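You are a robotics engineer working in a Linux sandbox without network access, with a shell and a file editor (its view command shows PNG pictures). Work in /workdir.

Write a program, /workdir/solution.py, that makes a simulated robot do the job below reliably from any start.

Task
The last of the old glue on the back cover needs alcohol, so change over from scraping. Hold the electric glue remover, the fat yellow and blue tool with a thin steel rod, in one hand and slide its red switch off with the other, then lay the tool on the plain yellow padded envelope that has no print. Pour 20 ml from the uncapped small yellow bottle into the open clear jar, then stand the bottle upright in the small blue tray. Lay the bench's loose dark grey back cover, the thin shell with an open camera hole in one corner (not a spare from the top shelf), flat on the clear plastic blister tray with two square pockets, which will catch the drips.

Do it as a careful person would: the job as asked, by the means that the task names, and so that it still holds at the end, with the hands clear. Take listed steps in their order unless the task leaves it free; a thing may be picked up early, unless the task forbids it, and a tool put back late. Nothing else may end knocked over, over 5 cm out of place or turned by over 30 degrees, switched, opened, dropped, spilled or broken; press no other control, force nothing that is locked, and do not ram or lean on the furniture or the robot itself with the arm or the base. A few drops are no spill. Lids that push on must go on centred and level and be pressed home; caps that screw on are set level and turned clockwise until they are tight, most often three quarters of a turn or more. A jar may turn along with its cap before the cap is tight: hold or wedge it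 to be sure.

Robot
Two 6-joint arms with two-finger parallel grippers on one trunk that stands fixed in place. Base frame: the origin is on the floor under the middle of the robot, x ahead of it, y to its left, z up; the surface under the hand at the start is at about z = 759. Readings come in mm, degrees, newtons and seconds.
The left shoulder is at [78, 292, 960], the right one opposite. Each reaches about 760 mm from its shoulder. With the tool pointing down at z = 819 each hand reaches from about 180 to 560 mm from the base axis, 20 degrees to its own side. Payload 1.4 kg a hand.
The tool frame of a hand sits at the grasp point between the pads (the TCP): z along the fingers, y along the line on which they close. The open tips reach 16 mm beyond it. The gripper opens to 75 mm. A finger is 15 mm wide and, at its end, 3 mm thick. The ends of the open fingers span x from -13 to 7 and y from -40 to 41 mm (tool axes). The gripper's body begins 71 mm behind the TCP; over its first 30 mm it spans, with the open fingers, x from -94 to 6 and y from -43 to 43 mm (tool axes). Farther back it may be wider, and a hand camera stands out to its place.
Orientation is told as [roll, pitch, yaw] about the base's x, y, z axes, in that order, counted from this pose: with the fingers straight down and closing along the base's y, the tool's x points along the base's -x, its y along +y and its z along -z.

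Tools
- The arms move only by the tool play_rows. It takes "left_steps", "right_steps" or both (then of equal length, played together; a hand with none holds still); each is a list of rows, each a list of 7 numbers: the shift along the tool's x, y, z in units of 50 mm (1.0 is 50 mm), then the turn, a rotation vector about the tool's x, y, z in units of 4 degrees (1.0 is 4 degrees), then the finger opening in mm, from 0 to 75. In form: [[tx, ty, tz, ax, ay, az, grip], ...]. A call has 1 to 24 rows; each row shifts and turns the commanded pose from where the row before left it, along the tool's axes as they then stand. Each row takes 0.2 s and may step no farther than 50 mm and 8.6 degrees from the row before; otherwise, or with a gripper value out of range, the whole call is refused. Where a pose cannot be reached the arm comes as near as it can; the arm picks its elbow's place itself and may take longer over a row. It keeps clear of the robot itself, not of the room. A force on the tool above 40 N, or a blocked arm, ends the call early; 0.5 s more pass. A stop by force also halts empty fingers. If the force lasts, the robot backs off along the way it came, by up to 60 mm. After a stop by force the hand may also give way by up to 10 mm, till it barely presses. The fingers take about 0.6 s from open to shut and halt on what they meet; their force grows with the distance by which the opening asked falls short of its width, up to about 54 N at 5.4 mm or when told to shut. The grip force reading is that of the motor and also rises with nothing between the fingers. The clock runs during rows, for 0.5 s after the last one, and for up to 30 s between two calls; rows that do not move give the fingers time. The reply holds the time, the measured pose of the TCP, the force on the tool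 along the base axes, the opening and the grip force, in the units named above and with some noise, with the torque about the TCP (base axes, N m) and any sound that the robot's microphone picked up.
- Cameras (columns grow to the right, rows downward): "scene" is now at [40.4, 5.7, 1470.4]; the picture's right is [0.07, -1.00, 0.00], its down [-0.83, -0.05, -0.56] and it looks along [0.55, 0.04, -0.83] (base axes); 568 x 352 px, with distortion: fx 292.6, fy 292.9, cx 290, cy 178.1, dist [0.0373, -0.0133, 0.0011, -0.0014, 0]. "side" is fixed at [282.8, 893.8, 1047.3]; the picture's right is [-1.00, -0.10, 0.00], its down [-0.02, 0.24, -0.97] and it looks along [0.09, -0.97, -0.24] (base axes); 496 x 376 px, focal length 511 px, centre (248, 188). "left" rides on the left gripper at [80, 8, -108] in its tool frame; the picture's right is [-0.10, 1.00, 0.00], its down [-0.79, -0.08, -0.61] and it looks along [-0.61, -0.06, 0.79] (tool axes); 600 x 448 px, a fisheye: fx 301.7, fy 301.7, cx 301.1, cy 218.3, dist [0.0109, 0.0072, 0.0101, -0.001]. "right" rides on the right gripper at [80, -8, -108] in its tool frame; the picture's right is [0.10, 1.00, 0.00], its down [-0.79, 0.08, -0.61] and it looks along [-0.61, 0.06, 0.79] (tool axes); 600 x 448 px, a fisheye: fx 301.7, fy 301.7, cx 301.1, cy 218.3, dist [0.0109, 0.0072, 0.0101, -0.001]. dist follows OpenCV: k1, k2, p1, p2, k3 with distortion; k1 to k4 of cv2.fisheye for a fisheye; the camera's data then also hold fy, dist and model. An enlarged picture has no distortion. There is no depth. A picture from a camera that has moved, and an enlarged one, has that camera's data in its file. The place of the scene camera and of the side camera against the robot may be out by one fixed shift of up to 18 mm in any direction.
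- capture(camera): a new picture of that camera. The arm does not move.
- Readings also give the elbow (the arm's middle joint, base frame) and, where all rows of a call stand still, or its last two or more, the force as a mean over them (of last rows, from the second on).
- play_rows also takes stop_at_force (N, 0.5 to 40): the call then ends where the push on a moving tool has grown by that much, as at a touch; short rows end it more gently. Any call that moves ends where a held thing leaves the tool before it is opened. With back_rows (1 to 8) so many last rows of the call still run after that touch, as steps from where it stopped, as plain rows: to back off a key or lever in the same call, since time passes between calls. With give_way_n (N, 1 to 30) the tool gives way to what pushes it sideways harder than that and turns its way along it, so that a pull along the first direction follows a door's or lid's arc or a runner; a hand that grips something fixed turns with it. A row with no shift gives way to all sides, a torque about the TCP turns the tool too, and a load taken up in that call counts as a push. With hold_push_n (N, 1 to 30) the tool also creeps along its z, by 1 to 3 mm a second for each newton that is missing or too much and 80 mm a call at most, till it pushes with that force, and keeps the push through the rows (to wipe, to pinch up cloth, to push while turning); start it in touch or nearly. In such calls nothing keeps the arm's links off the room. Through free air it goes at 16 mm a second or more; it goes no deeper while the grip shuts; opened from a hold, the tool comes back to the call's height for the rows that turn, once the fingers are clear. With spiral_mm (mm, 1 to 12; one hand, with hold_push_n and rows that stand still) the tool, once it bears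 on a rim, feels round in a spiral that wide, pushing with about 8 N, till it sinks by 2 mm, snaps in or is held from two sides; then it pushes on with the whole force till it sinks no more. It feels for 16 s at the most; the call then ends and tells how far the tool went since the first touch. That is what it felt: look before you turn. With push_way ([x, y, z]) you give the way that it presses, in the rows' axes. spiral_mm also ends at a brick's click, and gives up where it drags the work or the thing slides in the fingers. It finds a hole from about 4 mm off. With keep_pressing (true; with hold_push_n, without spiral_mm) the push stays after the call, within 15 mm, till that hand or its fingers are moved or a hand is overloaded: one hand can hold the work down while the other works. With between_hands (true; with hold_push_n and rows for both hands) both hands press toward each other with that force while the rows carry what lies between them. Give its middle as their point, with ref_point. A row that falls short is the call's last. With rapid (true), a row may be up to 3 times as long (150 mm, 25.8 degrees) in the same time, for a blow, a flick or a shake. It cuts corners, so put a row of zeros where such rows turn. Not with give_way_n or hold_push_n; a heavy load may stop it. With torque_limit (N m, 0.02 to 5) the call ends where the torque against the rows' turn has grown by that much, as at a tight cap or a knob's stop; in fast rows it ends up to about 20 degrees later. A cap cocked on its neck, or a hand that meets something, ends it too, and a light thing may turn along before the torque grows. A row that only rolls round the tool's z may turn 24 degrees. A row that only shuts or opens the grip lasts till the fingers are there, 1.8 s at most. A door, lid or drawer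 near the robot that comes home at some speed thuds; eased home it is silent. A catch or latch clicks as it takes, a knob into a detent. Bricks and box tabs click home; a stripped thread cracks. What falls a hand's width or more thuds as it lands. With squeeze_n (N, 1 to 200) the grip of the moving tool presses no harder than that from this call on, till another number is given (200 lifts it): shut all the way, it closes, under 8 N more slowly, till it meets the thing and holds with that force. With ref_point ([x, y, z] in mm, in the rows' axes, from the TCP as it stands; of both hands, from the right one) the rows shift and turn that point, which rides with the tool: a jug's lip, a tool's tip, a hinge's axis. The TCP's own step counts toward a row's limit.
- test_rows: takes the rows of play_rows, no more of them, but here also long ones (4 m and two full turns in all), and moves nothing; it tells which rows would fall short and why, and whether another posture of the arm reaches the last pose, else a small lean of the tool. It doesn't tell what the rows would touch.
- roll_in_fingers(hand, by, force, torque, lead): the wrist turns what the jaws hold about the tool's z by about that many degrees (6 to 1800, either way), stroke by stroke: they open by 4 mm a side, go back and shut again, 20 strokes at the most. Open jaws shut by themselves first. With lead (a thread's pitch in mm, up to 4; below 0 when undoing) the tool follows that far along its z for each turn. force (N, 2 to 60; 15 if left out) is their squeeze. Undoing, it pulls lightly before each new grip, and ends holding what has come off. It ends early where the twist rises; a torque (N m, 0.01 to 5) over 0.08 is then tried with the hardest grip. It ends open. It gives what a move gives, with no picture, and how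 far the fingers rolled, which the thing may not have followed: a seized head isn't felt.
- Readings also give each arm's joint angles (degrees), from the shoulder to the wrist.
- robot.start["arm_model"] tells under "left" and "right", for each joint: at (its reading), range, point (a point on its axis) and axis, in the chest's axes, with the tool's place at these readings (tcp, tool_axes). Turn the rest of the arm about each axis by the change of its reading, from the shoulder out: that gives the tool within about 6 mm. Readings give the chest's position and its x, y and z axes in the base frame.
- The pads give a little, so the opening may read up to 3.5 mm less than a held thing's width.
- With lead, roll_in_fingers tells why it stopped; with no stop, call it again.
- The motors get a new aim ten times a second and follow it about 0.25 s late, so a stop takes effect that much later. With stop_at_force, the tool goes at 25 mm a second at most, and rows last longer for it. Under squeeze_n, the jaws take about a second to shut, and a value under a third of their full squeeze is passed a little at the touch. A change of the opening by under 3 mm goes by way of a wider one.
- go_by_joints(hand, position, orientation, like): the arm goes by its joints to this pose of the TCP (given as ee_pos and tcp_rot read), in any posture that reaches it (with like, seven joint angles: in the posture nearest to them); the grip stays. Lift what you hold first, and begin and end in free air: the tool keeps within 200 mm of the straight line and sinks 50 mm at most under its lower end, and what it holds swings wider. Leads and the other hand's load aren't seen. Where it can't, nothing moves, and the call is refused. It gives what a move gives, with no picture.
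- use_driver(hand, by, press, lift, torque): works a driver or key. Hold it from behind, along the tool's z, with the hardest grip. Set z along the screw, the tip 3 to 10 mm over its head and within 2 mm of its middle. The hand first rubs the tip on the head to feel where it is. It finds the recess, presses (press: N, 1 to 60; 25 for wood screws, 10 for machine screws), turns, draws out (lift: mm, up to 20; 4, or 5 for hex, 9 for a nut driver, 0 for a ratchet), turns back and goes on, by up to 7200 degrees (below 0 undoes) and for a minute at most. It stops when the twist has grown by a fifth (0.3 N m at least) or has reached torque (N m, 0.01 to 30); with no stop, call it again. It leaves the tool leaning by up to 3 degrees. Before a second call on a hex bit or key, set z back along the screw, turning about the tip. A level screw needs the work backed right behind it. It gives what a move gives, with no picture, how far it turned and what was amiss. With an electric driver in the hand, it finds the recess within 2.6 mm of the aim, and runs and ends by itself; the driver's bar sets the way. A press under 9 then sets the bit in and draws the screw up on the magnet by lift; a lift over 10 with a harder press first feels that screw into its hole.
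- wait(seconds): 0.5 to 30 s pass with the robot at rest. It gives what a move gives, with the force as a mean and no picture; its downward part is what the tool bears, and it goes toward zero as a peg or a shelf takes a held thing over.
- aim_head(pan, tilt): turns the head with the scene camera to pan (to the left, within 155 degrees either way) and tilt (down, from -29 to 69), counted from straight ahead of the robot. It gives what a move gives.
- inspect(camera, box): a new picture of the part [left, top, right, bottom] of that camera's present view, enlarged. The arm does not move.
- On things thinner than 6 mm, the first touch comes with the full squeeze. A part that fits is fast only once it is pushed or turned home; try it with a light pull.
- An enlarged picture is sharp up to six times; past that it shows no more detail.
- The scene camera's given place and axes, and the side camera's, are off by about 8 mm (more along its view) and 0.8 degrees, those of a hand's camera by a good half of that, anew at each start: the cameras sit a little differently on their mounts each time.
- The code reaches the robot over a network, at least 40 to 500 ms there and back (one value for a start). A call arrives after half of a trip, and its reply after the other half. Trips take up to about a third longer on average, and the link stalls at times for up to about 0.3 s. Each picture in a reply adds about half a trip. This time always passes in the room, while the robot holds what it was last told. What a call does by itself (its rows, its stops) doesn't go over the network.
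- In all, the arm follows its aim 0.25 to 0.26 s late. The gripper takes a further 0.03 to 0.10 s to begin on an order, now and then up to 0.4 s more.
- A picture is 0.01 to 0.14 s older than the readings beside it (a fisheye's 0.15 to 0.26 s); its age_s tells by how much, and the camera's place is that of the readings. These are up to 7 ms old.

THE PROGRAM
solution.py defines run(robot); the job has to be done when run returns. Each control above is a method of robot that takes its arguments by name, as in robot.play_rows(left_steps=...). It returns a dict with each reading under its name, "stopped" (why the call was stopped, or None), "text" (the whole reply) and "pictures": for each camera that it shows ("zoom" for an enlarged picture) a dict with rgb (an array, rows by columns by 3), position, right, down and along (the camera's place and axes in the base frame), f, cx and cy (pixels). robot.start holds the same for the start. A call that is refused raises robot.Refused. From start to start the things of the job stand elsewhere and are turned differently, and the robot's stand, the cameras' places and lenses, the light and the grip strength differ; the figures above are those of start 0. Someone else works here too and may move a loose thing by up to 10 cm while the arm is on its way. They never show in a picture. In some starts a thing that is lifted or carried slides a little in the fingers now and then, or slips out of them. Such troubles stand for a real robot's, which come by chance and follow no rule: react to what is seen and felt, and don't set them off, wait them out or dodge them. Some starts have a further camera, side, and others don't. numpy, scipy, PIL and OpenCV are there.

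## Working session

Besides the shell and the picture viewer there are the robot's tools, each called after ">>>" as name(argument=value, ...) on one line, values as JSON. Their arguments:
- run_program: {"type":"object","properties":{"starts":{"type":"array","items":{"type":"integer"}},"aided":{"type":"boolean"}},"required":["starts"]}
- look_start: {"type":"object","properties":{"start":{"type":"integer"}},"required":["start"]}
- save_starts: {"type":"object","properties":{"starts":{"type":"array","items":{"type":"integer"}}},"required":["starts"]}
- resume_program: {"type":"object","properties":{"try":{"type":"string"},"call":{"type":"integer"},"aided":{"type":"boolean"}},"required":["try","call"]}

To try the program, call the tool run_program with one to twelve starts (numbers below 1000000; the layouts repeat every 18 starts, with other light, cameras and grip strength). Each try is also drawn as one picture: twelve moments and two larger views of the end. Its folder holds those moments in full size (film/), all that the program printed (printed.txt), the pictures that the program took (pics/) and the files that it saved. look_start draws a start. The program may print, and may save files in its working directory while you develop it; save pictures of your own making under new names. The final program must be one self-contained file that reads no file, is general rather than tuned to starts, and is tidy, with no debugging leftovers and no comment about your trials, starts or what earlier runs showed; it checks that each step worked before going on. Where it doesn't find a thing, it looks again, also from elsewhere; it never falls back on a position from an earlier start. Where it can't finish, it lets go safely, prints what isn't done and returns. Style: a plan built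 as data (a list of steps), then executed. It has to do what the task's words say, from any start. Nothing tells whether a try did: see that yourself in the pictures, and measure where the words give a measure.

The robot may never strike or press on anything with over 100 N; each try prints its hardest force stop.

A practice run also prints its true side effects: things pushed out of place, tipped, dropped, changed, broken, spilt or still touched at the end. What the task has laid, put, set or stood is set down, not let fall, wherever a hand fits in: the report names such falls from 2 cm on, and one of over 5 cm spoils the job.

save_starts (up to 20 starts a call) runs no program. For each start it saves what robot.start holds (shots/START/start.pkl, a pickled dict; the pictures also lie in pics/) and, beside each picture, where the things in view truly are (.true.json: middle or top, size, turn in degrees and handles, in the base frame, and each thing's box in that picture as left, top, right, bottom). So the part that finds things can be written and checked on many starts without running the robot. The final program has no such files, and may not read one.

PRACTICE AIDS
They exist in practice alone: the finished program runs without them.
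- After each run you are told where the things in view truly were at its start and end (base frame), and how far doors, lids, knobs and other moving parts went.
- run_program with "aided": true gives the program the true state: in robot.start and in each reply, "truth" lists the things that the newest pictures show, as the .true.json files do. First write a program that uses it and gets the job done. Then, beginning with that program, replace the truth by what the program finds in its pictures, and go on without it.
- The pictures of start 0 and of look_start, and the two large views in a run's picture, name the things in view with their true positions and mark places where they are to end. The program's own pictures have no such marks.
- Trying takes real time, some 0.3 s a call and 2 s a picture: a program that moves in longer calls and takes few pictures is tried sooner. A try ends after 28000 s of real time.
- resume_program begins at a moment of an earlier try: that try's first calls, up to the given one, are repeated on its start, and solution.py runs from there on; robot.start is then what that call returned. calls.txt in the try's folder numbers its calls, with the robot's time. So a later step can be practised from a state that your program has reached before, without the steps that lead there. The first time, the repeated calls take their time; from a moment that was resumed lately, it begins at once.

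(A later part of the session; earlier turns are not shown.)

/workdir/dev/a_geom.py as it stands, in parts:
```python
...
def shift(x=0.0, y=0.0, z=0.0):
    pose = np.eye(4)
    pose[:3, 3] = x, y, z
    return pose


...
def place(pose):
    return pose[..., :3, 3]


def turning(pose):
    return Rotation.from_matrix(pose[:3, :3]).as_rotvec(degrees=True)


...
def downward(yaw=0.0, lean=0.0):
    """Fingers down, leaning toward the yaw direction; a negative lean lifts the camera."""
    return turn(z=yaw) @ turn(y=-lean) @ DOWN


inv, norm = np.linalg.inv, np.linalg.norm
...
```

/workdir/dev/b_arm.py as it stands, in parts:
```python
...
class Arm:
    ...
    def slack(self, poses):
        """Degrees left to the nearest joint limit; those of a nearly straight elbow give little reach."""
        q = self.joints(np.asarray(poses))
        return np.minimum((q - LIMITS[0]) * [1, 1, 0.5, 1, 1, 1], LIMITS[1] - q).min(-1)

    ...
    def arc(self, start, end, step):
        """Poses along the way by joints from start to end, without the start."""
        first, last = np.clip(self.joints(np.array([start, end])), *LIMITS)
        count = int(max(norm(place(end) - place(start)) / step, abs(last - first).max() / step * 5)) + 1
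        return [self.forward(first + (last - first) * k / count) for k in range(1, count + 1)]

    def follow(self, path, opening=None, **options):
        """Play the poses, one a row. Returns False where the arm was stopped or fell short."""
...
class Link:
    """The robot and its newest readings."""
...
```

```bash
cd /workdir/dev; ls ../runs/011_start23/film; cat p3.py | head -30; python3 - <<'E'
import cv2,glob
f=sorted(glob.glob('/workdir/runs/011_start23/film/*'));im=cv2.imread(f[-3]);print(im.shape);cv2.imwrite('/tmp/m.png',im)
E
```

```text
00_0s.png
01_47s.png
02_66s.png
03_82s.png
04_98s.png
05_120s.png
06_157s.png
07_191s.png
08_226s.png
09_267s.png
10_313s.png
11_356s.png

def jmove(a,goal):
    q0,q1=a.joints(a.aim),a.joints(goal)
    assert a.slack(goal)>-3,(a.name,q1)
    path=[];last=a.aim
    for k in np.linspace(0,1,41)[1:]: path.append(a.forward(q0+(q1-q0)*k))
    out=[];i=0
    while i<len(path):
        j=i
        while j+1<len(path) and len(straight(last,path[j+1],45,8))==1:j+=1
        out+=straight(last,path[j],45,8);last=path[j];i=j+1
    a.follow(out)
def travel(a,goal):
    z=930
    if a.aim[2,3]<z-20: a.move(shift(z=z-a.aim[2,3])@a.aim,45)
    jmove(a,shift(z=max(0,z-goal[2,3]))@goal);a.move(goal,40)
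def zoom(a,P,rad):
    c=a.pose@[80,8*a.side,-108,1];d=(inv(a.pose)@[*P,1])[:3]-[80,8*a.side,-108]
    s=a.side;X=np.array([[-.1*s,.995,0],[-.79,-.08*s,-.61],[-.61,-.06*s,.79]])@d
    th=np.arctan2(norm(X[:2]),X[2]);u=np.array([301,218])+302*th*unit(X[:2]);h=min(210,302*np.arctan(rad/norm(d)))
    u=np.clip(u,h,np.array([600,448])-h)
    a.link.call('inspect',camera=a.name,box=[int(v) for v in(*(u-h),*(u+h))])
def best(a,f,pref=None):
    ys=np.arange(-180,180,10);sc=[min(a.slack(np.array(f(y))).min(),15)-(0 if pref is None else abs((y-pref+180)%360-180)/100) for y in ys];return ys[np.argmax(sc)]
def run(robot):
    L=Link(robot);l,r=Arm(L,'left'),Arm(L,'right')
    for t in robot.start['truth']:TRUTH[t['name']]=t
    for a in(l,r):
        travel(a,shift(260,470*a.side,990)@downward(10*a.side));show(a)
    L.call('aim_head',pan=0,tilt=58)
(400, 640, 3)
```

View /tmp/m.png

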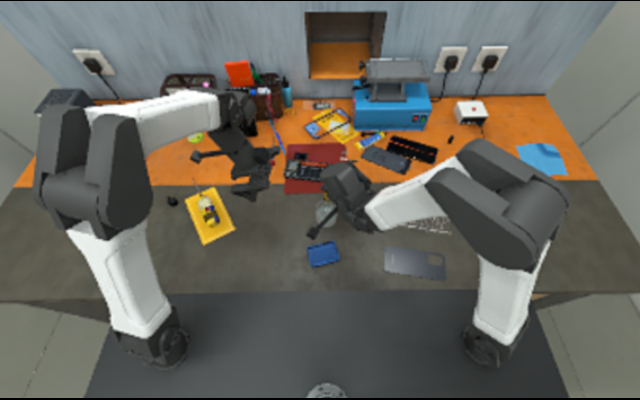

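```bash
cd /workdir/dev; cat mk.sh; cp ../solution.py /tmp/sol_keep.py; cat a_geom.py b_arm.py > ../solution.py; cat >> ../solution.py <<'E'

import pickle
def run(robot):
    L=Link(robot);l,r=Arm(L,'left'),Arm(L,'right');out=[];rng=np.random.default_rng(0)
    l.follow(l.arc(l.aim,shift(260,470,985)@downward(10),40))
    r.follow(r.arc(r.aim,shift(400,-300,930)@downward(0),40))
    while len(out)<700:
        y,z=rng.uniform(-480,80),rng.choice([775,800,830,870,910,950,1000])
        o=downward(rng.uniform(-130,130),rng.choice([0,0,12,-12,24,-24,-33,35]))
        path=[shift(x,y,z)@o for x in [400,340,*range(310,100,-10)]]
        sl=r.slack(np.array(path))
        if sl[:8].min()<0:continue
        rows=[];aim=r.aim
        for p in path:
            s=inv(aim)@p;aim=p;rows.append([*map(float,place(s)/50),*map(float,turning(s)/4),58.])
        try:t=robot.test_rows(right_steps=rows)['text']
        except robot.Refused as e:t='refused '+str(e)
        out.append((path,t))
    pickle.dump(out,open('probe.pkl','wb'));print(out[0][1][:700])
E
```

```text
cd /workdir/dev; cat a_geom.py b_arm.py c_vision.py d_shapes.py e_job.py ${1:-f_plan.py} ${2-dbg.py} > ../solution.py; python -m pyflakes ../solution.py 2>/dev/null | grep -v redefinition; python -c "import ast;ast.parse(open('../solution.py').read())"
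```

>>> run_program(starts=[0], aided=true)

```text
start 0: the program ran to its end; ended at 203 s after 702 calls; force stops 0; side effects: none; picture: runs/012_start0/film.png
truly, at the start (base frame, mm): electric glue remover middle [583.0, 179.0, 772.0], turned -38.0 degrees; wide padded envelope middle [284.0, 321.0, 761.0], turned -171.0 degrees; yellow needle bottle middle [477.0, 3.0, 806.0], turned 17.0 degrees; alcohol jar middle [481.0, 126.0, 791.0], turned -105.0 degrees; screw tray middle [357.0, 145.0, 765.0], turned 178.0 degrees; phone back cover middle [304.0, -244.0, 760.0], turned 8.0 degrees; two-pocket blister tray middle [483.0, -223.0, 762.0], turned -61.0 degrees; charging cable middle [585.0, -346.0, 763.0]; replacement screen middle [658.0, -207.0, 761.0], turned -29.0 degrees; clamping rubber band middle [695.0, -295.0, 766.0]; rubber-banded phone middle [695.0, -295.0, 766.0], turned -24.0 degrees; charging plug middle [596.0, -49.0, 767.0], turned -9.0 degrees; charging board middle [652.0, -95.0, 761.0], turned -94.0 degrees; glue tube cap middle [730.0, -430.0, 773.0], turned -90.0 degrees; glue tube middle [740.0, -167.0, 772.0], turned -66.0 degrees; SIM tray middle [691.0, -66.0, 763.0], turned -103.0 degrees
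truly, at the end (base frame, mm): electric glue remover middle [583.0, 179.0, 772.0], turned -38.0 degrees; wide padded envelope middle [284.0, 321.0, 761.0], turned -171.0 degrees; yellow needle bottle middle [477.0, 3.0, 806.0], turned 17.0 degrees; alcohol jar middle [481.0, 126.0, 791.0], turned -105.0 degrees; screw tray middle [357.0, 145.0, 765.0], turned 178.0 degrees; phone back cover middle [304.0, -244.0, 760.0], turned 8.0 degrees; two-pocket blister tray middle [483.0, -223.0, 762.0], turned -61.0 degrees; charging cable middle [585.0, -346.0, 763.0]; needle cap middle [500.0, 450.0, 783.0], turned -90.0 degrees; replacement screen middle [658.0, -207.0, 761.0], turned -29.0 degrees; jar lid middle [500.0, 550.0, 765.0], turned -90.0 degrees; clamping rubber band middle [695.0, -295.0, 766.0]; rubber-banded phone middle [695.0, -295.0, 766.0], turned -24.0 degrees; charging plug middle [596.0, -49.0, 767.0], turned -9.0 degrees; charging board middle [652.0, -95.0, 761.0], turned -94.0 degrees; glue tube cap middle [730.0, -430.0, 773.0], turned -90.0 degrees
right hand would fall short: row 15, 16, 17, 18, 19, 20, 21, 22, 23 (row 15: the arm would meet the robot's body; short by 12.0 mm and 0.0 degrees; no clear posture reaches the last pose from here)
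```

```bash
cd /workdir/dev; ls; wc -l *.py | tail -40; cat b_arm.py
```

```text
a_geom.py
b_arm.py
c_vision.py
d_shapes.py
dbg.py
ds.py
e_job.py
ed.py
f_plan.py
f_test.py
fitbox.py
lib0.py
mk.sh
mont.py
old
p1.py
p2.py
p3.py
sim.py
simall.sh
sm.py
t.py
t10.py
t11.py
t12.py
t13.py
t14.py
t15.py
t16.py
t17.py
t18.py
t19.py
t2.py
t20.py
t21.py
t22.py
t23.py
t24.py
t25.py
t26.py
t27.py
t28.py
t29.py
t3.py
t30.py
t31.py
t32.py
t33.py
t34.py
t35.py
t36.py
t4.py
t5.py
t6.py
t7.py
t8.py
t9.py
v.py
vt.py
    20 sm.py
     5 t.py
    18 t10.py
    21 t11.py
    16 t12.py
     8 t13.py
    23 t14.py
    21 t15.py
    10 t16.py
     4 t17.py
    12 t18.py
    10 t19.py
    65 t2.py
    15 t20.py
     9 t21.py
    18 t22.py
    11 t23.py
     7 t24.py
    14 t25.py
     5 t26.py
    12 t27.py
    12 t28.py
    14 t29.py
    22 t3.py
     7 t30.py
    14 t31.py
     6 t32.py
    15 t33.py
     9 t34.py
     8 t35.py
     7 t36.py
     6 t4.py
    17 t5.py
    16 t6.py
    17 t7.py
    27 t8.py
    12 t9.py
     5 v.py
    56 vt.py
  2233 total


# ---------------------------------------------------------------- arms

UPPER_ARM, FOREARM, CRANK, WRIST_LINK = 264.0, 252.2, 13.76, 74.0
WRIST = np.array([-44.0, 0.0, -166.4])      # where the last two joint axes meet, tool frame
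LIMITS = np.array([(-80, -40, 26, -85, -76, -115), (80, 120, 168, 85, 76, 115)])
DEEPEST = 28.0                              # how far below its expected height a surface is felt for
FINGER = np.array([(5, 16, 3), (-6, 16, 3), (-20, -3, 6), (-35, -22, 9), (-48, -35, 16), (-60, -45, 20),
                   (-77, -52, 25), (-94, -55, 26), (-94, -68, 26), (-44, -68, 26), (6, -68, 26),
                   (6, -55, 26), (6, -38, 17), (6, -18, 8), (6, 0, 5)], float)    # x, z, thickness


def hand_spheres(opening, side):
    """The gripper as rows of x, y, z, radius in the tool frame."""
    rows = [(x, s * (opening / 2 + t * outer), z, 0) for x, z, t in FINGER for s in (-1, 1) for outer in (0, 1)]
    rows += [(x, y, z, 0) for x in (6, -19, -44, -69, -94) for y in (-43, -21, 0, 21, 43) for z in (-72, -90)]
    rows += [(-44, 0, -105, 31), (-44, 0, -135, 31), (-44, 0, -166, 42), (-84, 0, -100, 16),
             (80, 8 * side, -108, 18), (50, 6 * side, -110, 8), (20, 4 * side, -112, 8)]
    return np.array(rows, float)


class Arm:
    def __init__(self, link, name):
        self.link, self.name = link, name
        self.side = 1 if name == "left" else -1
        self.shoulder = np.array(link.reading["chest position"]) + [60, 300 * self.side, 0]
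        self.bias = np.eye(4)                # the hand's true turn against its reading, as the camera shows it
        self.aim = self.pose
        self.opening = 75.0

    @property
    def pose(self):
        reading = self.link.reading
        roll, pitch, yaw = reading[self.name + "_tcp_rot"]
        return shift(*reading[self.name + "_ee_pos"]) @ turn(z=yaw) @ turn(y=pitch) @ turn(x=roll) @ DOWN @ self.bias

    @property
    def width(self):
        return self.link.reading[self.name + "_gripper_width"]

    def level_by(self, seen):
        """Correct the hand's tilt by a thing that is known to stand level; returns the thing's corrected pose."""
        before = self.pose
        correction = inv(before) @ put(turn(*np.degrees(np.cross(seen[:3, 2], [0, 0, 1]))) @ before, place(before))
        self.bias, self.aim = self.bias @ correction, self.aim @ correction
        return upright(self.pose @ inv(before) @ seen)

    def joints(self, poses):
        """Joint angles with the elbow up: azimuth, shoulder, elbow, wrist pitch, wrist swing, roll."""
        poses = poses @ inv(self.bias)
        x, z = poses[..., :3, 0], poses[..., :3, 2]
        way = place(poses) + poses[..., :3, :3] @ WRIST - self.shoulder
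        out = unit(way * [1, 1, 0])
        across = np.cross([0, 0, 1], out)
        pitch = np.arctan2((z * out).sum(-1), z[..., 2]) % (2 * np.pi)
        swing = np.arcsin(np.clip((z * across).sum(-1), -1, 1))
        plain = np.cos(pitch)[..., None] * out - np.sin(pitch)[..., None] * [0, 0, 1]
        roll = np.arctan2((np.cross(plain, x) * z).sum(-1), (plain * x).sum(-1))
        reach = (way * out).sum(-1) - 20 - WRIST_LINK * np.sin(pitch)
        rise = way[..., 2] - WRIST_LINK * np.cos(pitch)
        bend = np.arccos(np.clip((reach ** 2 + rise ** 2 - UPPER_ARM ** 2 - FOREARM ** 2)
                                 / (2 * UPPER_ARM * FOREARM), -1, 1))
        upper = np.arctan2(reach, rise) - np.arctan2(FOREARM * np.sin(bend), UPPER_ARM + FOREARM * np.cos(bend))
        elbow = bend + np.radians(CRANK)
        azimuth = np.arctan2(out[..., 1], out[..., 0])
        return np.degrees(np.stack([azimuth, upper, elbow, pitch - upper - elbow, swing, roll], -1))

    def forward(self, q):
        pose = shift(*self.shoulder) @ turn(z=q[0]) @ shift(x=20) @ turn(y=q[1]) @ shift(z=UPPER_ARM)
        pose = pose @ turn(y=q[2] - CRANK) @ shift(z=FOREARM) @ turn(y=q[3] + CRANK) @ shift(z=WRIST_LINK)
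        return pose @ turn(x=-q[4]) @ turn(z=q[5]) @ shift(*-WRIST) @ self.bias

    def slack(self, poses):
        """Degrees left to the nearest joint limit; those of a nearly straight elbow give little reach."""
        q = self.joints(np.asarray(poses))
        return np.minimum((q - LIMITS[0]) * [1, 1, 0.5, 1, 1, 1], LIMITS[1] - q).min(-1)

    def spheres(self, poses, load):
        """Centres (poses x n x 3) and radii of hand, load, wrist and forearm."""
        own = np.vstack([hand_spheres(self.opening, self.side), load])
        q = np.radians(self.joints(poses))
        out = np.stack([np.cos(q[:, 0]), np.sin(q[:, 0]), 0 * q[:, 0]], -1)

        def along(angle):
            return np.sin(angle)[:, None] * out + np.cos(angle)[:, None] * [0, 0, 1]
        elbow = self.shoulder + 20 * out + UPPER_ARM * along(q[:, 1])
        fore = FOREARM * along(q[:, 1] + q[:, 2] - np.radians(CRANK))
        links = np.stack([elbow + k * fore for k in (0, 0.25, 0.5, 0.75, 1)], 1)
        return np.concatenate([carry(poses, own[:, :3]), links], 1), np.r_[own[:, 3], [50] * 5]

    def arc(self, start, end, step):
        """Poses along the way by joints from start to end, without the start."""
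        first, last = np.clip(self.joints(np.array([start, end])), *LIMITS)
        count = int(max(norm(place(end) - place(start)) / step, abs(last - first).max() / step * 5)) + 1
        return [self.forward(first + (last - first) * k / count) for k in range(1, count + 1)]

    def follow(self, path, opening=None, **options):
        """Play the poses, one a row. Returns False where the arm was stopped or fell short."""
        if opening is not None:
            self.opening = float(opening)
        path = [pose for before, after in zip([self.aim, *path], path) for pose in straight(before, after, 48, 8.4)]
        for first in range(0, len(path), 24):
            rows = []
            for pose in path[first:first + 24]:
                step, self.aim = self.bias @ inv(self.aim) @ pose @ inv(self.bias), pose
                rows.append([*map(float, place(step) / 50), *map(float, turning(step) / 4), self.opening])
            reply = self.link.call("play_rows", **{self.name + "_steps": rows}, **options)
            if reply["stopped"] or "short" in reply["text"]:
                self.aim = self.pose
                return False
        return True

    def move(self, goal, step=20.0, **options):
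        return self.follow(straight(self.aim, goal, step, step / 3), **options)

    def grip(self, opening, **options):
        self.follow([self.aim] * 3, opening, **options)

    def toward(self, goal, share):
        """The aim that takes the hand this share of the way from where it reads to the goal."""
        gap, angle = place(goal) - place(self.pose), turning(goal @ inv(self.pose))
        return put(turn(*share * angle) @ self.aim, place(self.aim) + share * gap)

    def settle(self, goal, within=1.5, step=15.0, tries=6):
        """Go to the goal and take out what the soft joints leave between it and the reading."""
        for _ in range(tries):
            if norm(place(goal) - place(self.pose)) < within and norm(turning(goal @ inv(self.pose))) < 0.6 * within:
                break
            if not self.move(self.toward(goal, 0.9), step) or norm(place(self.aim) - place(self.pose)) > 22:
                break
        return norm(place(goal) - place(self.pose)) < 3 * within + 2

    def lower(self, goal, press=4.0):
        """Sink in short steps until the hand rests on something; returns how far above the goal that is."""
        height, lost, moving = self.pose[2, 3] - goal[2, 3], 0.0, False
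        for _ in range(40):
            if height < -DEEPEST or lost >= (press if moving else 22):
                break
            step, aim = np.clip(height / 2.5, 2.0, 10.0), self.toward(goal, 0.6 * (height > 3))
            if not self.move(shift(z=self.aim[2, 3] - aim[2, 3] - step) @ aim, 6):
                break
            sunk = height - (self.pose[2, 3] - goal[2, 3])
            height, moving = height - sunk, moving or sunk > 0.6 * step
            lost = lost + step - sunk if sunk < 0.4 * step else 0.0
        return height


class Link:
    """The robot and its newest readings."""

    def __init__(self, robot):
        self.robot, self.reading = robot, dict(robot.start)

    def call(self, control, **arguments):
        try:
            reply = getattr(self.robot, control)(**arguments)
        except self.robot.Refused as refusal:
            raise Trouble(f"{control} was refused: {refusal}")
        self.reading.update(reply)
        return reply
```

```bash
cd /workdir/dev; cat e_job.py
```

```text
# ---------------------------------------------------------------- how each thing is handled

ROUND = [turn(z=yaw) for yaw in range(0, 360, 10)]
OBSTACLES = ("jar", "bottle", "tray", "cap", "tool")
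Handling = namedtuple("Handling", "grips opening width near")
HANDLING = {    # the TCP's poses in the thing's frame, best first; opening before and in the grip; height of last look
    "tool": Handling([shift(-28, 0, 20) @ downward(0, lean) for lean in (35, 30, 25, 40, 20, 45)], 52, 35, 28),
    "bottle": Handling([shift(z=53) @ downward(0, -33)], 75, 35, 35),
    "cover": Handling([shift(17, 51) @ downward(yaw, lean) @ shift(z=-16) for lean in (0, 12, -12, 24, -24)
                       for yaw in (90, -90)], 58, 38, 22),
}
Support = namedtuple("Support", "rests leeway")
SUPPORTS = {    # the poses in which a thing may lie on it, best first; how far off the middle (x, y) it may end
    "envelope": Support([turn(z=way + skew) @ shift(-12, 0, 3) for skew in (0, 15, -15) for way in (90, -90)],
                        (25, 50)),
    "tray": Support([shift(z=2) @ pose for pose in ROUND], (21, 9)),
    "blister": Support([turn(z=way + skew) @ shift(z=4) for skew in (0, 10, -10) for way in (0, 180)], (16, 20)),
}
SWITCH_FRONT, SWITCH_BACK, SWITCH_TRAVEL = 4.0, -4.0, 6.0       # along the glue remover, while it is on
LAMP = (-36.5, 0, 25)
POURS = [(way, spin) for spin in (40, -40, 25, -25, 0) for way in range(0, 360, 15)]
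POUR_TILTS = (0, 45, 70, 95)
MOUTH = np.array([0.0, 0.0, 95.0])      # of the bottle


def pouring(way, spin, tilt):
    """The bottle's pose in the jar's frame, tilted with its lip so far short of the middle as the stream carries."""
    lip = SHAPES["jar"].height + np.interp(tilt, (0, 30, 45, 60, 85), (125, 100, 72, 46, 24))
    return turn(z=way) @ shift(-13, 0, lip) @ turn(y=tilt) @ shift(-9) @ shift(*-MOUTH) @ turn(z=180 + spin)


def halfway(vantage, goal):
    """A pose on the way down from the vantage to the goal."""
    return shift(*0.55 * (place(vantage) - place(goal))[:2], 68) @ goal


def gaps_between(first, second):
    """For each pose of the first set of spheres, the least gap to any pose of the second."""
    (centres, radii), (others, sizes) = first, second
    gaps = cdist(centres.reshape(-1, 3), others.reshape(-1, 3)) - np.tile(sizes, len(others))
    return (gaps.min(1).reshape(len(centres), -1) - radii).min(1)


# ---------------------------------------------------------------- moving and looking

class Bench:
    """Knows where the things are, finds them, and moves the hands among them."""

    def __init__(self, robot):
        self.link = Link(robot)
        self.arms = [Arm(self.link, name) for name in ("left", "right")]
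        self.cameras = {arm: Camera(self.link, arm.name, robot.start["pictures"][arm.name], arm) for arm in self.arms}
        self.scene = None
        self.things, self.shapes = {}, dict(SHAPES)     # by name: its pose, and what it looks like at present
        self.missing, self.fallen = set(), set()        # names of what was searched for in vain, or left the hand
        self.held = self.hand = self.seat = None        # what is held, by which arm, and its pose in the tool frame

    def other(self, arm):
        return self.arms[arm is self.arms[0]]

    def load(self, arm):
        """What the arm holds, as rows of x, y, z, radius in the tool frame."""
        points = carry(self.seat, SHAPES[self.held].bulk) if arm is self.hand else np.zeros((0, 3))
        return np.c_[points, np.zeros(len(points))]

    def gaps(self, name, spheres):
        """For each pose of the spheres, the least gap to the thing."""
        (centres, radii), foot = spheres, place(self.things[name])
        out = norm(centres[..., :2] - foot[:2], axis=-1) - self.shapes[name].radius
        up = centres[..., 2] - foot[2] - self.shapes[name].height
        return (np.where((out > 0) & (up > 0), np.hypot(out, up), np.maximum(out, up)) - radii).min(1)

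    def room(self, spheres, spare=None):
        """For each pose of the spheres, the least gap to the things or the robot's platform."""
        centres, radii = spheres
        platform = (np.maximum(centres[..., 0] - 150, centres[..., 2] - 900) - radii)[:, radii < 50].min(1)
        names = set(OBSTACLES) & set(self.things) - {spare, self.held}
        return np.min([platform] + [self.gaps(name, spheres) for name in names], 0)

    def ease(self, arm, ways, spare=None):
        """For each way (a row of poses): 1 if it is well within reach and clear of things, below 0 if it is not."""
        poses = np.reshape(ways, (-1, 4, 4))
        ease = np.minimum(arm.slack(poses) / 12, self.room(arm.spheres(poses, self.load(arm)), spare) / 30)
        return ease.reshape(len(ways), -1).min(1).clip(max=1)

    def choose(self, arm, goals, name):
        """The index of the best goal at the thing; of many, one that leaves the wrist near its middle."""
        ease = self.ease(arm, [[goal, shift(z=50) @ goal] for goal in goals], name)
        if ease.max() < -0.2:
            del self.things[name]
            raise Trouble(f"there is no clear way to the {name} within reach")
        cost = abs(arm.joints(np.array(goals))[:, 3:]).max(1) if len(goals) > 12 else 20 * np.arange(len(goals))
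        return (ease - cost / 1000).argmax()

    def travel(self, arm, goal):
        """Go up, across above the things, and down to the goal."""
        own, other = np.vstack([hand_spheres(arm.opening, arm.side), self.load(arm)]), self.other(arm)
        step, routes = 25 if arm is self.hand else 40, []
        for height in (130, 170, 210, 90, 0) if norm(place(goal) - place(arm.aim)) > 90 else (0, 130):
            tops = [shift(z=max(0, TABLE + height - (carry(pose, own[:, :3])[:, 2] - own[:, 3]).min())) @ pose
                    for pose in (arm.aim, goal)]
            stops = [arm.aim] + [top for top, end in zip(tops, (arm.aim, goal)) if not np.allclose(top, end)] + [goal]
            route = [pose for start, end in zip(stops, stops[1:]) for pose in arm.arc(start, end, step)]
            spheres = arm.spheres(np.array(route), self.load(arm))
            beside = gaps_between(spheres, other.spheres(other.pose[None], self.load(other)))
            routes.append((min(self.room(spheres).min(), beside.min() - 10, 30), route))
        if not arm.follow(max(routes, key=lambda item: item[0])[1]):
            raise Trouble(f"the {arm.name} arm was stopped on its way")

    def park(self, *arms):
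        for arm in arms:
            goal = shift(260, 470 * arm.side, 985) @ downward(10 * arm.side)
            if norm(place(goal) - place(arm.aim)) > 20:
                self.travel(arm, goal)

    def blockers(self, arm, load=True):
        """What hides a part of the hand camera's picture, as groups of points in the tool frame."""
        fingers = hand_spheres(arm.width, arm.side)[:4 * len(FINGER), :3]
        groups = [fingers[fingers[:, 1] * s > 0] for s in (-1, 1)]
        groups.append(np.array([(x, y, -70) for x in (6, -94) for y in (-43, 43)], float))
        return groups + ([carry(self.seat, SHAPES[self.held].points)] if load and arm is self.hand else [])

    def view(self, arm, points, margin, load=True):
        view = self.cameras[arm].view(points, margin)
        for group in self.blockers(arm, load):
            view.hide(carry(arm.pose, group))
        return view

    def outline(self, name):
        return carry(self.things[name], self.shapes[name].points)

    def prepare(self):
        """Move the hands out of the picture, find where their cameras sit by the fingers, and find the things."""
        self.park(*self.arms)
        for arm, camera in self.cameras.items():
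            shape, view = fingertips(arm.width), camera.view(carry(arm.pose, area(130, 130, 0)))
            seen = shape.fit(view, arm.pose, (4, 4, 4, 0.4, 0.4, 0.4))
            if shape.merit(view, seen) > 0.75:
                camera.seat = inv(seen) @ camera.pose
        self.link.call("aim_head", pan=0, tilt=58)
        self.scene = Camera(self.link, "scene", self.link.call("capture", camera="scene")["pictures"]["scene"])
        self.scene.view(area(200, 700, TABLE, 380))
        self.survey(list(SHAPES))

    def match(self, name, view, *search, floor=(TABLE, 60)):
        """The thing's best pose in the view, its merit and its shape; a fallen glue remover may lie any way up."""
        shapes = TOOL_SHAPES.values() if name == "tool" and name in self.fallen else [self.shapes[name]]
        return max(((*shape.find(view, *search, floor=floor), shape) for shape in shapes), key=lambda item: item[1])

    def survey(self, names):
        """Look for the things on the whole bench with the scene camera."""
        view = stitched([self.scene.view(area(330, 390, TABLE, x, y)) for x in (310, 620) for y in (-340, 20, 380)])
        for name in SHAPES:
            if name in names:
                pose, merit, shape = self.match(name, view, shift(450, 30, TABLE), (320, 500), 180, (0,))
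                if merit > 0.5:
                    self.things[name], self.shapes[name] = view.at_height(pose, TABLE), shape
            if name in ("envelope", "tool") and name in self.things and name != self.held:
                view.hide(self.outline(name))

    def sweep(self, name):
        """Look for the thing on the whole bench with the cameras of the free hands."""
        for arm in (arm for arm in self.arms if arm is not self.hand):
            self.park(self.other(arm))
            for x, y in ((330, 330), (480, 330), (480, 80), (330, 80)):
                self.travel(arm, shift(x, y * arm.side, 990) @ downward(0, -15))
                self.things[name] = shift(x, y * arm.side, TABLE)
                if self.spot(arm, name, 170, least=0.75):
                    return self.park(arm)
                del self.things[name]
        self.missing.add(name)

    def need(self, *names):
        """Search for those of the things whose place is not known."""
        for name in names:
            if name not in self.things and name not in self.missing:
                self.park(*self.arms)
                self.survey([name])
                if name not in self.things:
                    self.sweep(name)
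            if name not in self.things:
                raise Trouble(f"the {name} is not to be seen")

    def spot(self, arm, name, reach, swing=180, least=0.65, behind=None):
        """Look for the thing from where the hand is, and note where it stands.

        A thing that is partly behind another one does not show its height and tilt well, so these are kept.
        """
        view = self.view(arm, self.outline(name), reach)
        if behind not in (None, self.held):
            view.hide(self.outline(behind))
        floor = (self.things[name][2, 3], 30) if behind else (TABLE, 60)
        pose, merit, shape = self.match(name, view, self.things[name], reach, swing, floor=floor)
        if merit < least or pose[2, 2] < 0.95 or abs(pose[2, 3] - TABLE) > 45:
            return False
        if behind and merit < 0.9:
            pose = view.at_height(pose, floor[0])
        elif merit > 0.75 and not behind:
            pose = arm.level_by(pose)
        self.things[name], self.shapes[name] = upright(pose), shape
        return True

    def vantages(self, arm, name, goal):
        """Poses above the goal from which the hand's camera sees the whole thing at a slant, best first."""
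        back, aside, camera = unit(goal[:3, 0] * [1, 1, 0]), goal[:3, 1], self.cameras[arm]
        poses = np.array([shift(*x * back + y * aside + [0, 0, up]) @ goal @ turn(y=nod)
                          for up in (90, 130) for nod in (0, -20, 20) for x in (0, 50, -50, 100)
                          for y in (0, 60, -60, 110, -110, 160, -160)])
        seen = camera.share_seen(poses, self.outline(name), self.blockers(arm)).clip(max=0.92)
        slant = norm(unit(place(poses @ camera.seat) - place(self.things[name]))[:, :2], axis=1).clip(max=0.35)
        lowest = arm.spheres(poses, self.load(arm))[0][..., 2].min(1)
        far = norm(place(poses) - place(goal), axis=1) + 200 * norm(poses[:, :3, 2] - goal[:3, 2], axis=1)
        ways_down = [[halfway(pose, goal)] for pose in poses]
        ease = np.minimum(self.ease(arm, poses[:, None]), self.ease(arm, ways_down, name)).clip(max=0.7)
        score = 3 * seen + 1.5 * slant + 2 * ease + ramp(lowest - TABLE, 0, 110) - far / 600
        return poses[np.argsort(-score)]

    def look(self, arm, name, goal):
        """Find the thing with the hand's camera: nearby, farther around, then from elsewhere."""
        vantages = self.vantages(arm, name, goal)
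        elsewhere = vantages[norm(place(vantages) - place(vantages[0]), axis=1) > 70]
        for vantage in (vantages[0], elsewhere[0]):
            self.travel(arm, vantage)
            if self.spot(arm, name, 45) or self.spot(arm, name, 130):
                return
        del self.things[name]
        raise Trouble(f"the {name} is not where it was seen")

    def check_hold(self):
        """Measure how the held thing sits in the fingers; raises where it has left them."""
        arm, name, shape = self.hand, self.held, SHAPES[self.held]
        guess = arm.pose @ self.seat
        if abs(arm.width - HANDLING[name].width) > 12:
            self.things[name] = put(upright(guess), [*place(guess)[:2], TABLE])
            self.held = self.hand = None
            self.fallen.add(name)
            arm.grip(75)
            raise Trouble(f"the {name} is not in the hand")
        view = self.view(arm, carry(guess, shape.points), 15, load=False)
        pose = shape.fit(view, guess, (4, 4, 4, 5, 5, 5))
        merit = shape.merit(view, pose)
        if merit < 0.75:
            pose, merit = max((pose, merit), shape.find(view, guess, 25, 20), key=lambda item: item[1])
        if merit > 0.6:
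            self.seat = inv(arm.pose) @ pose


class Gauge:
    """Reads the level in the jar from the side, through the camera of a hand at rest."""
    shape, arc = jar_shape(front_arc(28.05, 3)), dotted(front_arc(JAR_RADIUS, 0))

    def __init__(self, camera, jar):
        eye = place(inv(jar) @ camera.pose)
        self.camera, self.jar = camera, jar @ turn(z=np.degrees(np.arctan2(eye[1], eye[0])))
        self.level, self.sharpness = FIRST_LEVEL, 1.0

    def track(self, view):
        """Follow the jar as the hand creeps; its double wall allows near misses, so start afresh when in doubt."""
        jar, ray = self.shape.fit(view, self.jar, (1, 1, 1, 0.2, 0.2, 0.1), 1.0), place(self.jar) - place(view.pose)
        if self.shape.sharpness(view, jar) < 0.85 * self.sharpness:
            starts = [shift(*ray * depth) @ self.jar @ shift(0, y, z)
                      for depth in (-0.04, 0, 0.04) for y in (-1, 1) for z in (-2, 0, 2)]
            jar = max((self.shape.fit(view, start, (30, 30, 20, 3, 3, 0.1), 1.5) for start in starts),
                      key=lambda pose: self.shape.sharpness(view, pose))
            self.sharpness = max(self.shape.sharpness(view, jar), 0.4)
< truncated lines 268-313 >
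...     return merits

    def approach(self, name, target):
        """Choose arm and grip, and look at the thing from above. Returns them with the thing's pose."""
        for _ in range(6):
            merits = self.grip_merits(name, target)
            arm, index = max(merits, key=merits.get)
            self.park(self.other(arm))
            arm.opening, grip, stances = HANDLING[name].opening, HANDLING[name].grips[index], self.stances(name)
            expected = stances[self.choose(arm, [stance @ grip for stance in stances], name)]
            self.look(arm, name, expected @ grip)
            found, merits = inv(expected) @ self.like(name, expected), self.grip_merits(name, target)
            if self.shapes[name] is not SHAPES[name]:
                self.roll_back(arm, grip)
            elif norm(place(found)) < 45 and abs(heading(found)) < 20 and (
                    merits[arm, index] > max(merits.values()) - 0.4):
                self.tried[name, arm, index] += 1
                return arm, grip, expected
        raise Trouble(f"the {name} does not lie ready to be taken")

    def take(self, name, target):
        """Pick the thing up so that it can later be set down on the target."""
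        self.need(name, target, *["jar"] * (name == "bottle"))
        near, (arm, grip, stance) = HANDLING[name].near, self.approach(name, target)
        for up, reach in ((70, 25), (near, 12)):
            for _ in range(3):
                stance = self.like(name, stance)
                arm.settle(shift(z=up) @ stance @ grip, 2.5, 25)
                if not (self.spot(arm, name, reach, 10) or up > near and self.spot(arm, name, 110, 20)):
                    raise Trouble(f"the {name} is no longer where it was seen")
                if norm(place(self.things[name]) - place(stance)) < 20:
                    break
        stance = self.like(name, stance)
        arm.settle(shift(z=near - 6) @ stance @ grip)
        if not (arm.lower(stance @ grip) < 14 if name == "cover" else arm.settle(stance @ grip, 1.5, 8)):
            arm.move(shift(z=70) @ arm.aim)
            raise Trouble(f"the fingers did not get round the {name}")
        self.held, self.hand, self.seat = name, arm, inv(arm.pose) @ stance
        self.fallen.discard(name)
        arm.grip(0)
        for up, step in ((25, 6), (50, 15)):
            arm.move(shift(z=up) @ arm.aim, step)
            self.check_hold()

    def roll_back(self, arm, grip):
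        """Nudge the glue remover, which lies on its side, with the shut fingers so that its switch comes up."""
        def tip(y, z):
            return self.things["tool"] @ put(grip, (-20, y, z)) @ shift(z=-16)
        arm.settle(tip(0, 80), 3, 25)
        self.spot(arm, "tool", 20, 10)
        way = np.sign(next(roll for roll, shape in TOOL_SHAPES.items() if shape is self.shapes["tool"]))
        arm.grip(0)
        for y, z in ((-31, 50), (-31, 22), (4, 22), (-6, 70)):
            arm.settle(tip(way * y, z), 2, 6)
        self.things["tool"] = self.things["tool"] @ shift(y=20 * way)

    def lay(self, name, target):
        """Set the held thing down on the target, let go, and see that it lies there."""
        self.need(target)
        arm, support = self.hand, SUPPORTS[target]

        def goals():
            return [self.things[target] @ rest @ inv(self.seat) for rest in support.rests]

        def astray(pose):
            return (abs(place(inv(self.things[target]) @ pose)[:2]) > support.leeway).any()
        for _ in range(3):
            expected = goals()[self.choose(arm, goals(), target)]
            self.look(arm, target, expected)
            index = np.argmin([norm(turning(inv(expected) @ goal)) for goal in goals()])
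            if norm(place(goals()[index]) - place(expected)) < 50:
                break
        for aside in (True, False):
            self.travel(arm, halfway(arm.pose, goals()[index]) if aside else shift(z=48) @ goals()[index])
            self.check_hold()
            self.spot(arm, target, 20, 10, 0.55, behind=name)
        arm.settle(shift(z=38) @ goals()[index], 2)
        height = arm.lower(goals()[index])
        self.spot(arm, target, 12, 10, 0.55, behind=name)
        if abs(height) > DEEPEST or astray(arm.pose @ self.seat):
            arm.move(shift(z=60) @ arm.aim)
            raise Trouble(f"the {name} did not come to rest on the {target}")
        self.let_go()
        if not self.spot(arm, name, 25, 20):
            self.look(arm, name, shift(z=-60) @ arm.aim)
        self.things[target][2, 3] = self.things[name][2, 3] - support.rests[0][2, 3]
        if not self.spot(arm, target, 30, 10, 0.6, behind=name):
            self.spot(arm, target, 120, behind=name)
        if astray(self.things[name]):
            raise Trouble(f"the {name} does not lie well on the {target}")

    def let_go(self):
        arm, name = self.hand, self.held
        self.things[name] = upright(arm.pose @ self.seat)
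        self.held = self.hand = None
        arm.grip(min(arm.width + 8, 75))
        arm.grip(HANDLING[name].opening)
        arm.move(shift(z=30) @ arm.aim, 8)
        arm.move(shift(z=55) @ arm.aim)

    def meeting(self, holder, pusher):
        """Where to hold the glue remover, and the pusher's pose in its frame with the tip at the switch."""
        lean = np.clip(85 - np.degrees(np.arccos(-self.seat[2, 2])), 45, 62)
        pushes = [shift(SWITCH_FRONT, 0, 25) @ turn(y=lean) @ downward(yaw) @ shift(3, 0, -16) for yaw in (90, -90)]
        options = [(shift(x, y, z) @ turn(z=yaw), push) for z in (910, 940) for x in (400, 360, 440)
                   for y in (0, 60, -60) for yaw in range(-120, 121, 15) for push in pushes]
        holding = self.ease(holder, [[spot @ inv(self.seat)] for spot, _ in options])
        pushing = self.ease(pusher, [[spot @ shift(x, 0, z) @ push for x, z in ((-15, 0), (60, 60))]
                                     for spot, push in options])
        return options[np.minimum(holding, pushing).argmax()]

    def see_switch(self, pusher, tool, reach):
        """The held glue remover's pose as the pusher sees it, and whether its switch is off (None if hidden)."""
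        shape = SHAPES["tool"]
        view = self.view(pusher, carry(tool, shape.points), reach)
        tool, merit = shape.find(view, tool, reach, 15)
        if merit < 0.4:
            raise Trouble("the glue remover is not to be seen in the other hand")
        slot = np.arange(-16, 8, 0.2)
        points = np.stack([np.c_[slot, np.full((len(slot), 2), (y, 27.5))] for y in (-1.5, 0, 1.5)])
        red = slot[view.sample(tint(view.rgb, "red"), view.pixels(carry(tool, points))).mean(0) > 0.5]
        return tool, red.min() < SWITCH_BACK - 0.75 * SWITCH_TRAVEL if len(red) > 12 else None

    def lamp_lit(self, pusher, tool):
        """Whether the glue remover's lamp, a white spot in a faint green glow, shows."""
        view = self.view(pusher, carry(tool, SHAPES["tool"].points), 15)
        red, green, blue = cv2.split(view.rgb)
        white = ramp(np.minimum(red, blue), 0.55, 0.7)
        glow = ramp(green - np.maximum(red, blue), 0.02, 0.06) * ramp(green, 0.35, 0.25)
        both = cv2.GaussianBlur(white, (0, 0), 4) * cv2.GaussianBlur(glow, (0, 0), 4)
        around = np.vstack([ring(radius, 0) for radius in range(1, 22)]) + LAMP
        return view.sample(both, view.pixels(carry(tool, around))).max() > 0.02

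    def switch_off(self):
        """Slide the held glue remover's switch back with the shut fingers of the other hand."""
        holder, pusher = self.hand, self.other(self.hand)
        spot, push = self.meeting(holder, pusher)
        self.travel(holder, spot @ inv(self.seat))
        self.check_hold()
        holder.settle(spot @ inv(self.seat), 3)
        pusher.opening, tool = 0.0, holder.pose @ self.seat
        self.travel(pusher, tool @ shift(70, 0, 70) @ push)
        try:
            for effort in (1, 2, 3, None):
                for x, z, reach in ((40, 40, 40), (20, 20, 15)):
                    pusher.settle(tool @ shift(x, 0, z) @ push, 2.5)
                    tool, off = self.see_switch(pusher, tool, reach)
                if off:
                    return
                if effort:
                    self.stroke(pusher, tool, push, effort)
            raise Trouble("the switch stays on")
        finally:
            pusher.move(tool @ shift(80, 0, 70) @ push)
            pusher.opening = 75.0
            self.park(pusher)

    def stroke(self, pusher, tool, push, effort):
        """Set the fingertip down before the switch, draw it backward until the lamp goes out, and lift it off.

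        Both arms give way under the push, so the way that is asked is far longer than the switch's.
        """
        seat, start = inv(self.hand.pose) @ tool, shift(x=7) @ push
        pusher.settle(tool @ shift(z=14) @ start)
        pusher.lower(tool @ start, 1 + 2 * effort)
        for drawn in range(6, 66, 6):
            ahead, astray, _ = place(inv(self.hand.pose @ seat) @ pusher.pose) - place(start)
            dark = drawn >= 21 * effort and not self.lamp_lit(pusher, self.hand.pose @ seat)
            pusher.move(tool @ shift(-6, np.clip(-0.7 * astray, -4, 4)) @ inv(tool) @ pusher.aim, 2)
            if dark or ahead < -34:
                break
        pusher.move(tool @ shift(0.5 * drawn, 0, 16) @ inv(tool) @ pusher.aim, 8)

    def pour_places(self, arm, watcher):
        """The best way to tilt the bottle, and the best pose for the other hand to watch the jar from."""
        jar, eye = self.things["jar"], self.cameras[watcher].seat
        ways = np.array([[jar @ pouring(*pour, tilt) @ inv(self.seat) for tilt in POUR_TILTS] for pour in POURS])
        clear = self.gaps("jar", arm.spheres(ways.reshape(-1, 4, 4), self.load(arm))).reshape(len(ways), -1).min(1)
        merits = np.minimum(self.ease(arm, ways, "jar"), clear / 14) + 0.6 * self.cameras[arm].share_seen(
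            ways[:, 2], self.outline("jar"), self.blockers(arm))
        options = []
        for far in (330, 400, 470):
            posts = np.array([jar @ shift(z=30) @ downward(yaw, lean) @ shift(*-place(eye @ shift(z=far)))
                              for lean in (24, 16) for yaw in range(0, 360, 15)])
            posts = posts[np.argsort(-watcher.slack(posts))[:16]]
            sight = np.array([(*place(eye @ shift(z=depth)), 8) for depth in np.arange(150, far - 45, 20)])
            centres, radii = watcher.spheres(posts, sight)
            ease = np.minimum(watcher.slack(posts) / 8, self.room((centres, radii), "jar") / 20).clip(max=1)
            for index in np.argsort(-merits)[:12]:
                apart = gaps_between((centres, radii), arm.spheres(ways[index], self.load(arm)))
                scores = merits[index] + np.minimum(ease, apart / 50) - far / 2000 - 0.1 * (posts[:, 2, 2] < -0.94)
                options.append((scores.max(), POURS[index], posts[scores.argmax()]))
        return max(options, key=lambda item: item[0])[1:]

    def watch(self, watcher, post):
        """Bring the free hand's camera to the post and set a gauge up on the jar."""
        for up in (0, 25, -20):
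            self.travel(watcher, shift(z=up) @ post)
            view = self.view(watcher, np.vstack([self.outline("jar") + [0, 0, z] for z in (-50, 50)]), 80)
            jar, merit = self.shapes["jar"].find(view, self.things["jar"], 130, depths=np.linspace(-0.32, 0.32, 9))
            if merit > 0.6:
                return Gauge(self.cameras[watcher], jar)
        raise Trouble("the jar is not to be seen from the side")

    def pour(self, amount):
        """Pour so many ml from the held bottle into the jar, while the other hand's camera watches the level."""
        self.need("jar")
        arm, watcher = self.hand, self.other(self.hand)

        def goal(tilt):
            return self.things["jar"] @ pouring(*way, tilt) @ inv(self.seat)
        way, post = self.pour_places(arm, watcher)
        self.look(arm, "jar", shift(z=-60) @ goal(0))
        self.check_hold()
        way, post = self.pour_places(arm, watcher)
        self.travel(arm, shift(z=25) @ goal(25))
        try:
            self.meter(self.watch(watcher, post), goal, amount)
        finally:
            self.park(watcher)

    def meter(self, gauge, goal, amount):
        """Tilt the bottle little by little until the amount is in the jar; goal gives the hand's pose for a tilt."""
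        arm, tilt, marks = self.hand, 25.0, []

        def tilt_by(angle, step):
            nonlocal tilt
            stops = tilt + np.linspace(0, angle, int(abs(angle) / step) + 2)[1:]
            path, tilt = [goal(stop) @ inv(goal(tilt)) @ arm.aim for stop in stops], tilt + angle
            return arm.follow(path)

        def measure():
            """How much is still to be poured, and how fast it flows."""
            marks.append((self.link.reading["t"], tilt, gauge.read()))
            self.shapes["jar"] = jar_shape(ring(JAR_RADIUS, gauge.level))
            (then, _, before), (now, _, volume) = marks[-2:][0], marks[-1]
            self.first_volumes = [*self.first_volumes, volume][:5]
            return amount + np.median(self.first_volumes) - volume, (volume - before) / max(now - then, 1)

        def advance(left):
            """Tilt on; as long as nothing flows, with the lip brought over the jar afresh, at first in wide steps."""
            nonlocal tilt
            if not any(at > tilt - 11 and volume < marks[-1][2] - 1.5 for _, at, volume in marks):
                self.check_hold()
                if not (self.spot(arm, "jar", 15, least=0.6) or tilt > 60 or self.spot(arm, "jar", 60)):
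                    raise Trouble("the jar is not to be seen under the bottle")
                if tilt < 68:
                    tilt += np.interp(tilt, (45, 65), (10, 5))
                    arm.settle(goal(tilt), 2.5, 8, 3)
                    return True
                gap = carry(goal(tilt) @ self.seat, MOUTH) - carry(arm.pose @ self.seat, MOUTH)
                if norm(gap) > 3:
                    arm.move(shift(*0.6 * gap.clip(-10, 10)) @ arm.aim, 4)
            return tilt_by(np.clip(left / 7, 0.5, 1.5), 2)

        try:
            left, rate = measure()
            for _ in range(4):
                while left > 1.2 * rate:
                    if rate > left / 12 + 0.1:
                        self.link.call("wait", seconds=0.5)
                    elif tilt > 115 or not advance(left):
                        raise Trouble(f"only {amount - left:.0f} ml could be poured")
                    left, rate = measure()
                tilt_by(-14, 6)
                self.link.call("wait", seconds=2)
                left, rate = measure()[0], 0.0
                if left < 1.2:
                    break
                tilt_by(11, 3)
        finally:
            if self.held:
                tilt_by(-tilt, 7)
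        if abs(left) > 4:
            print(f"Not done exactly: {amount - left:.0f} ml were poured instead of {amount}")
```

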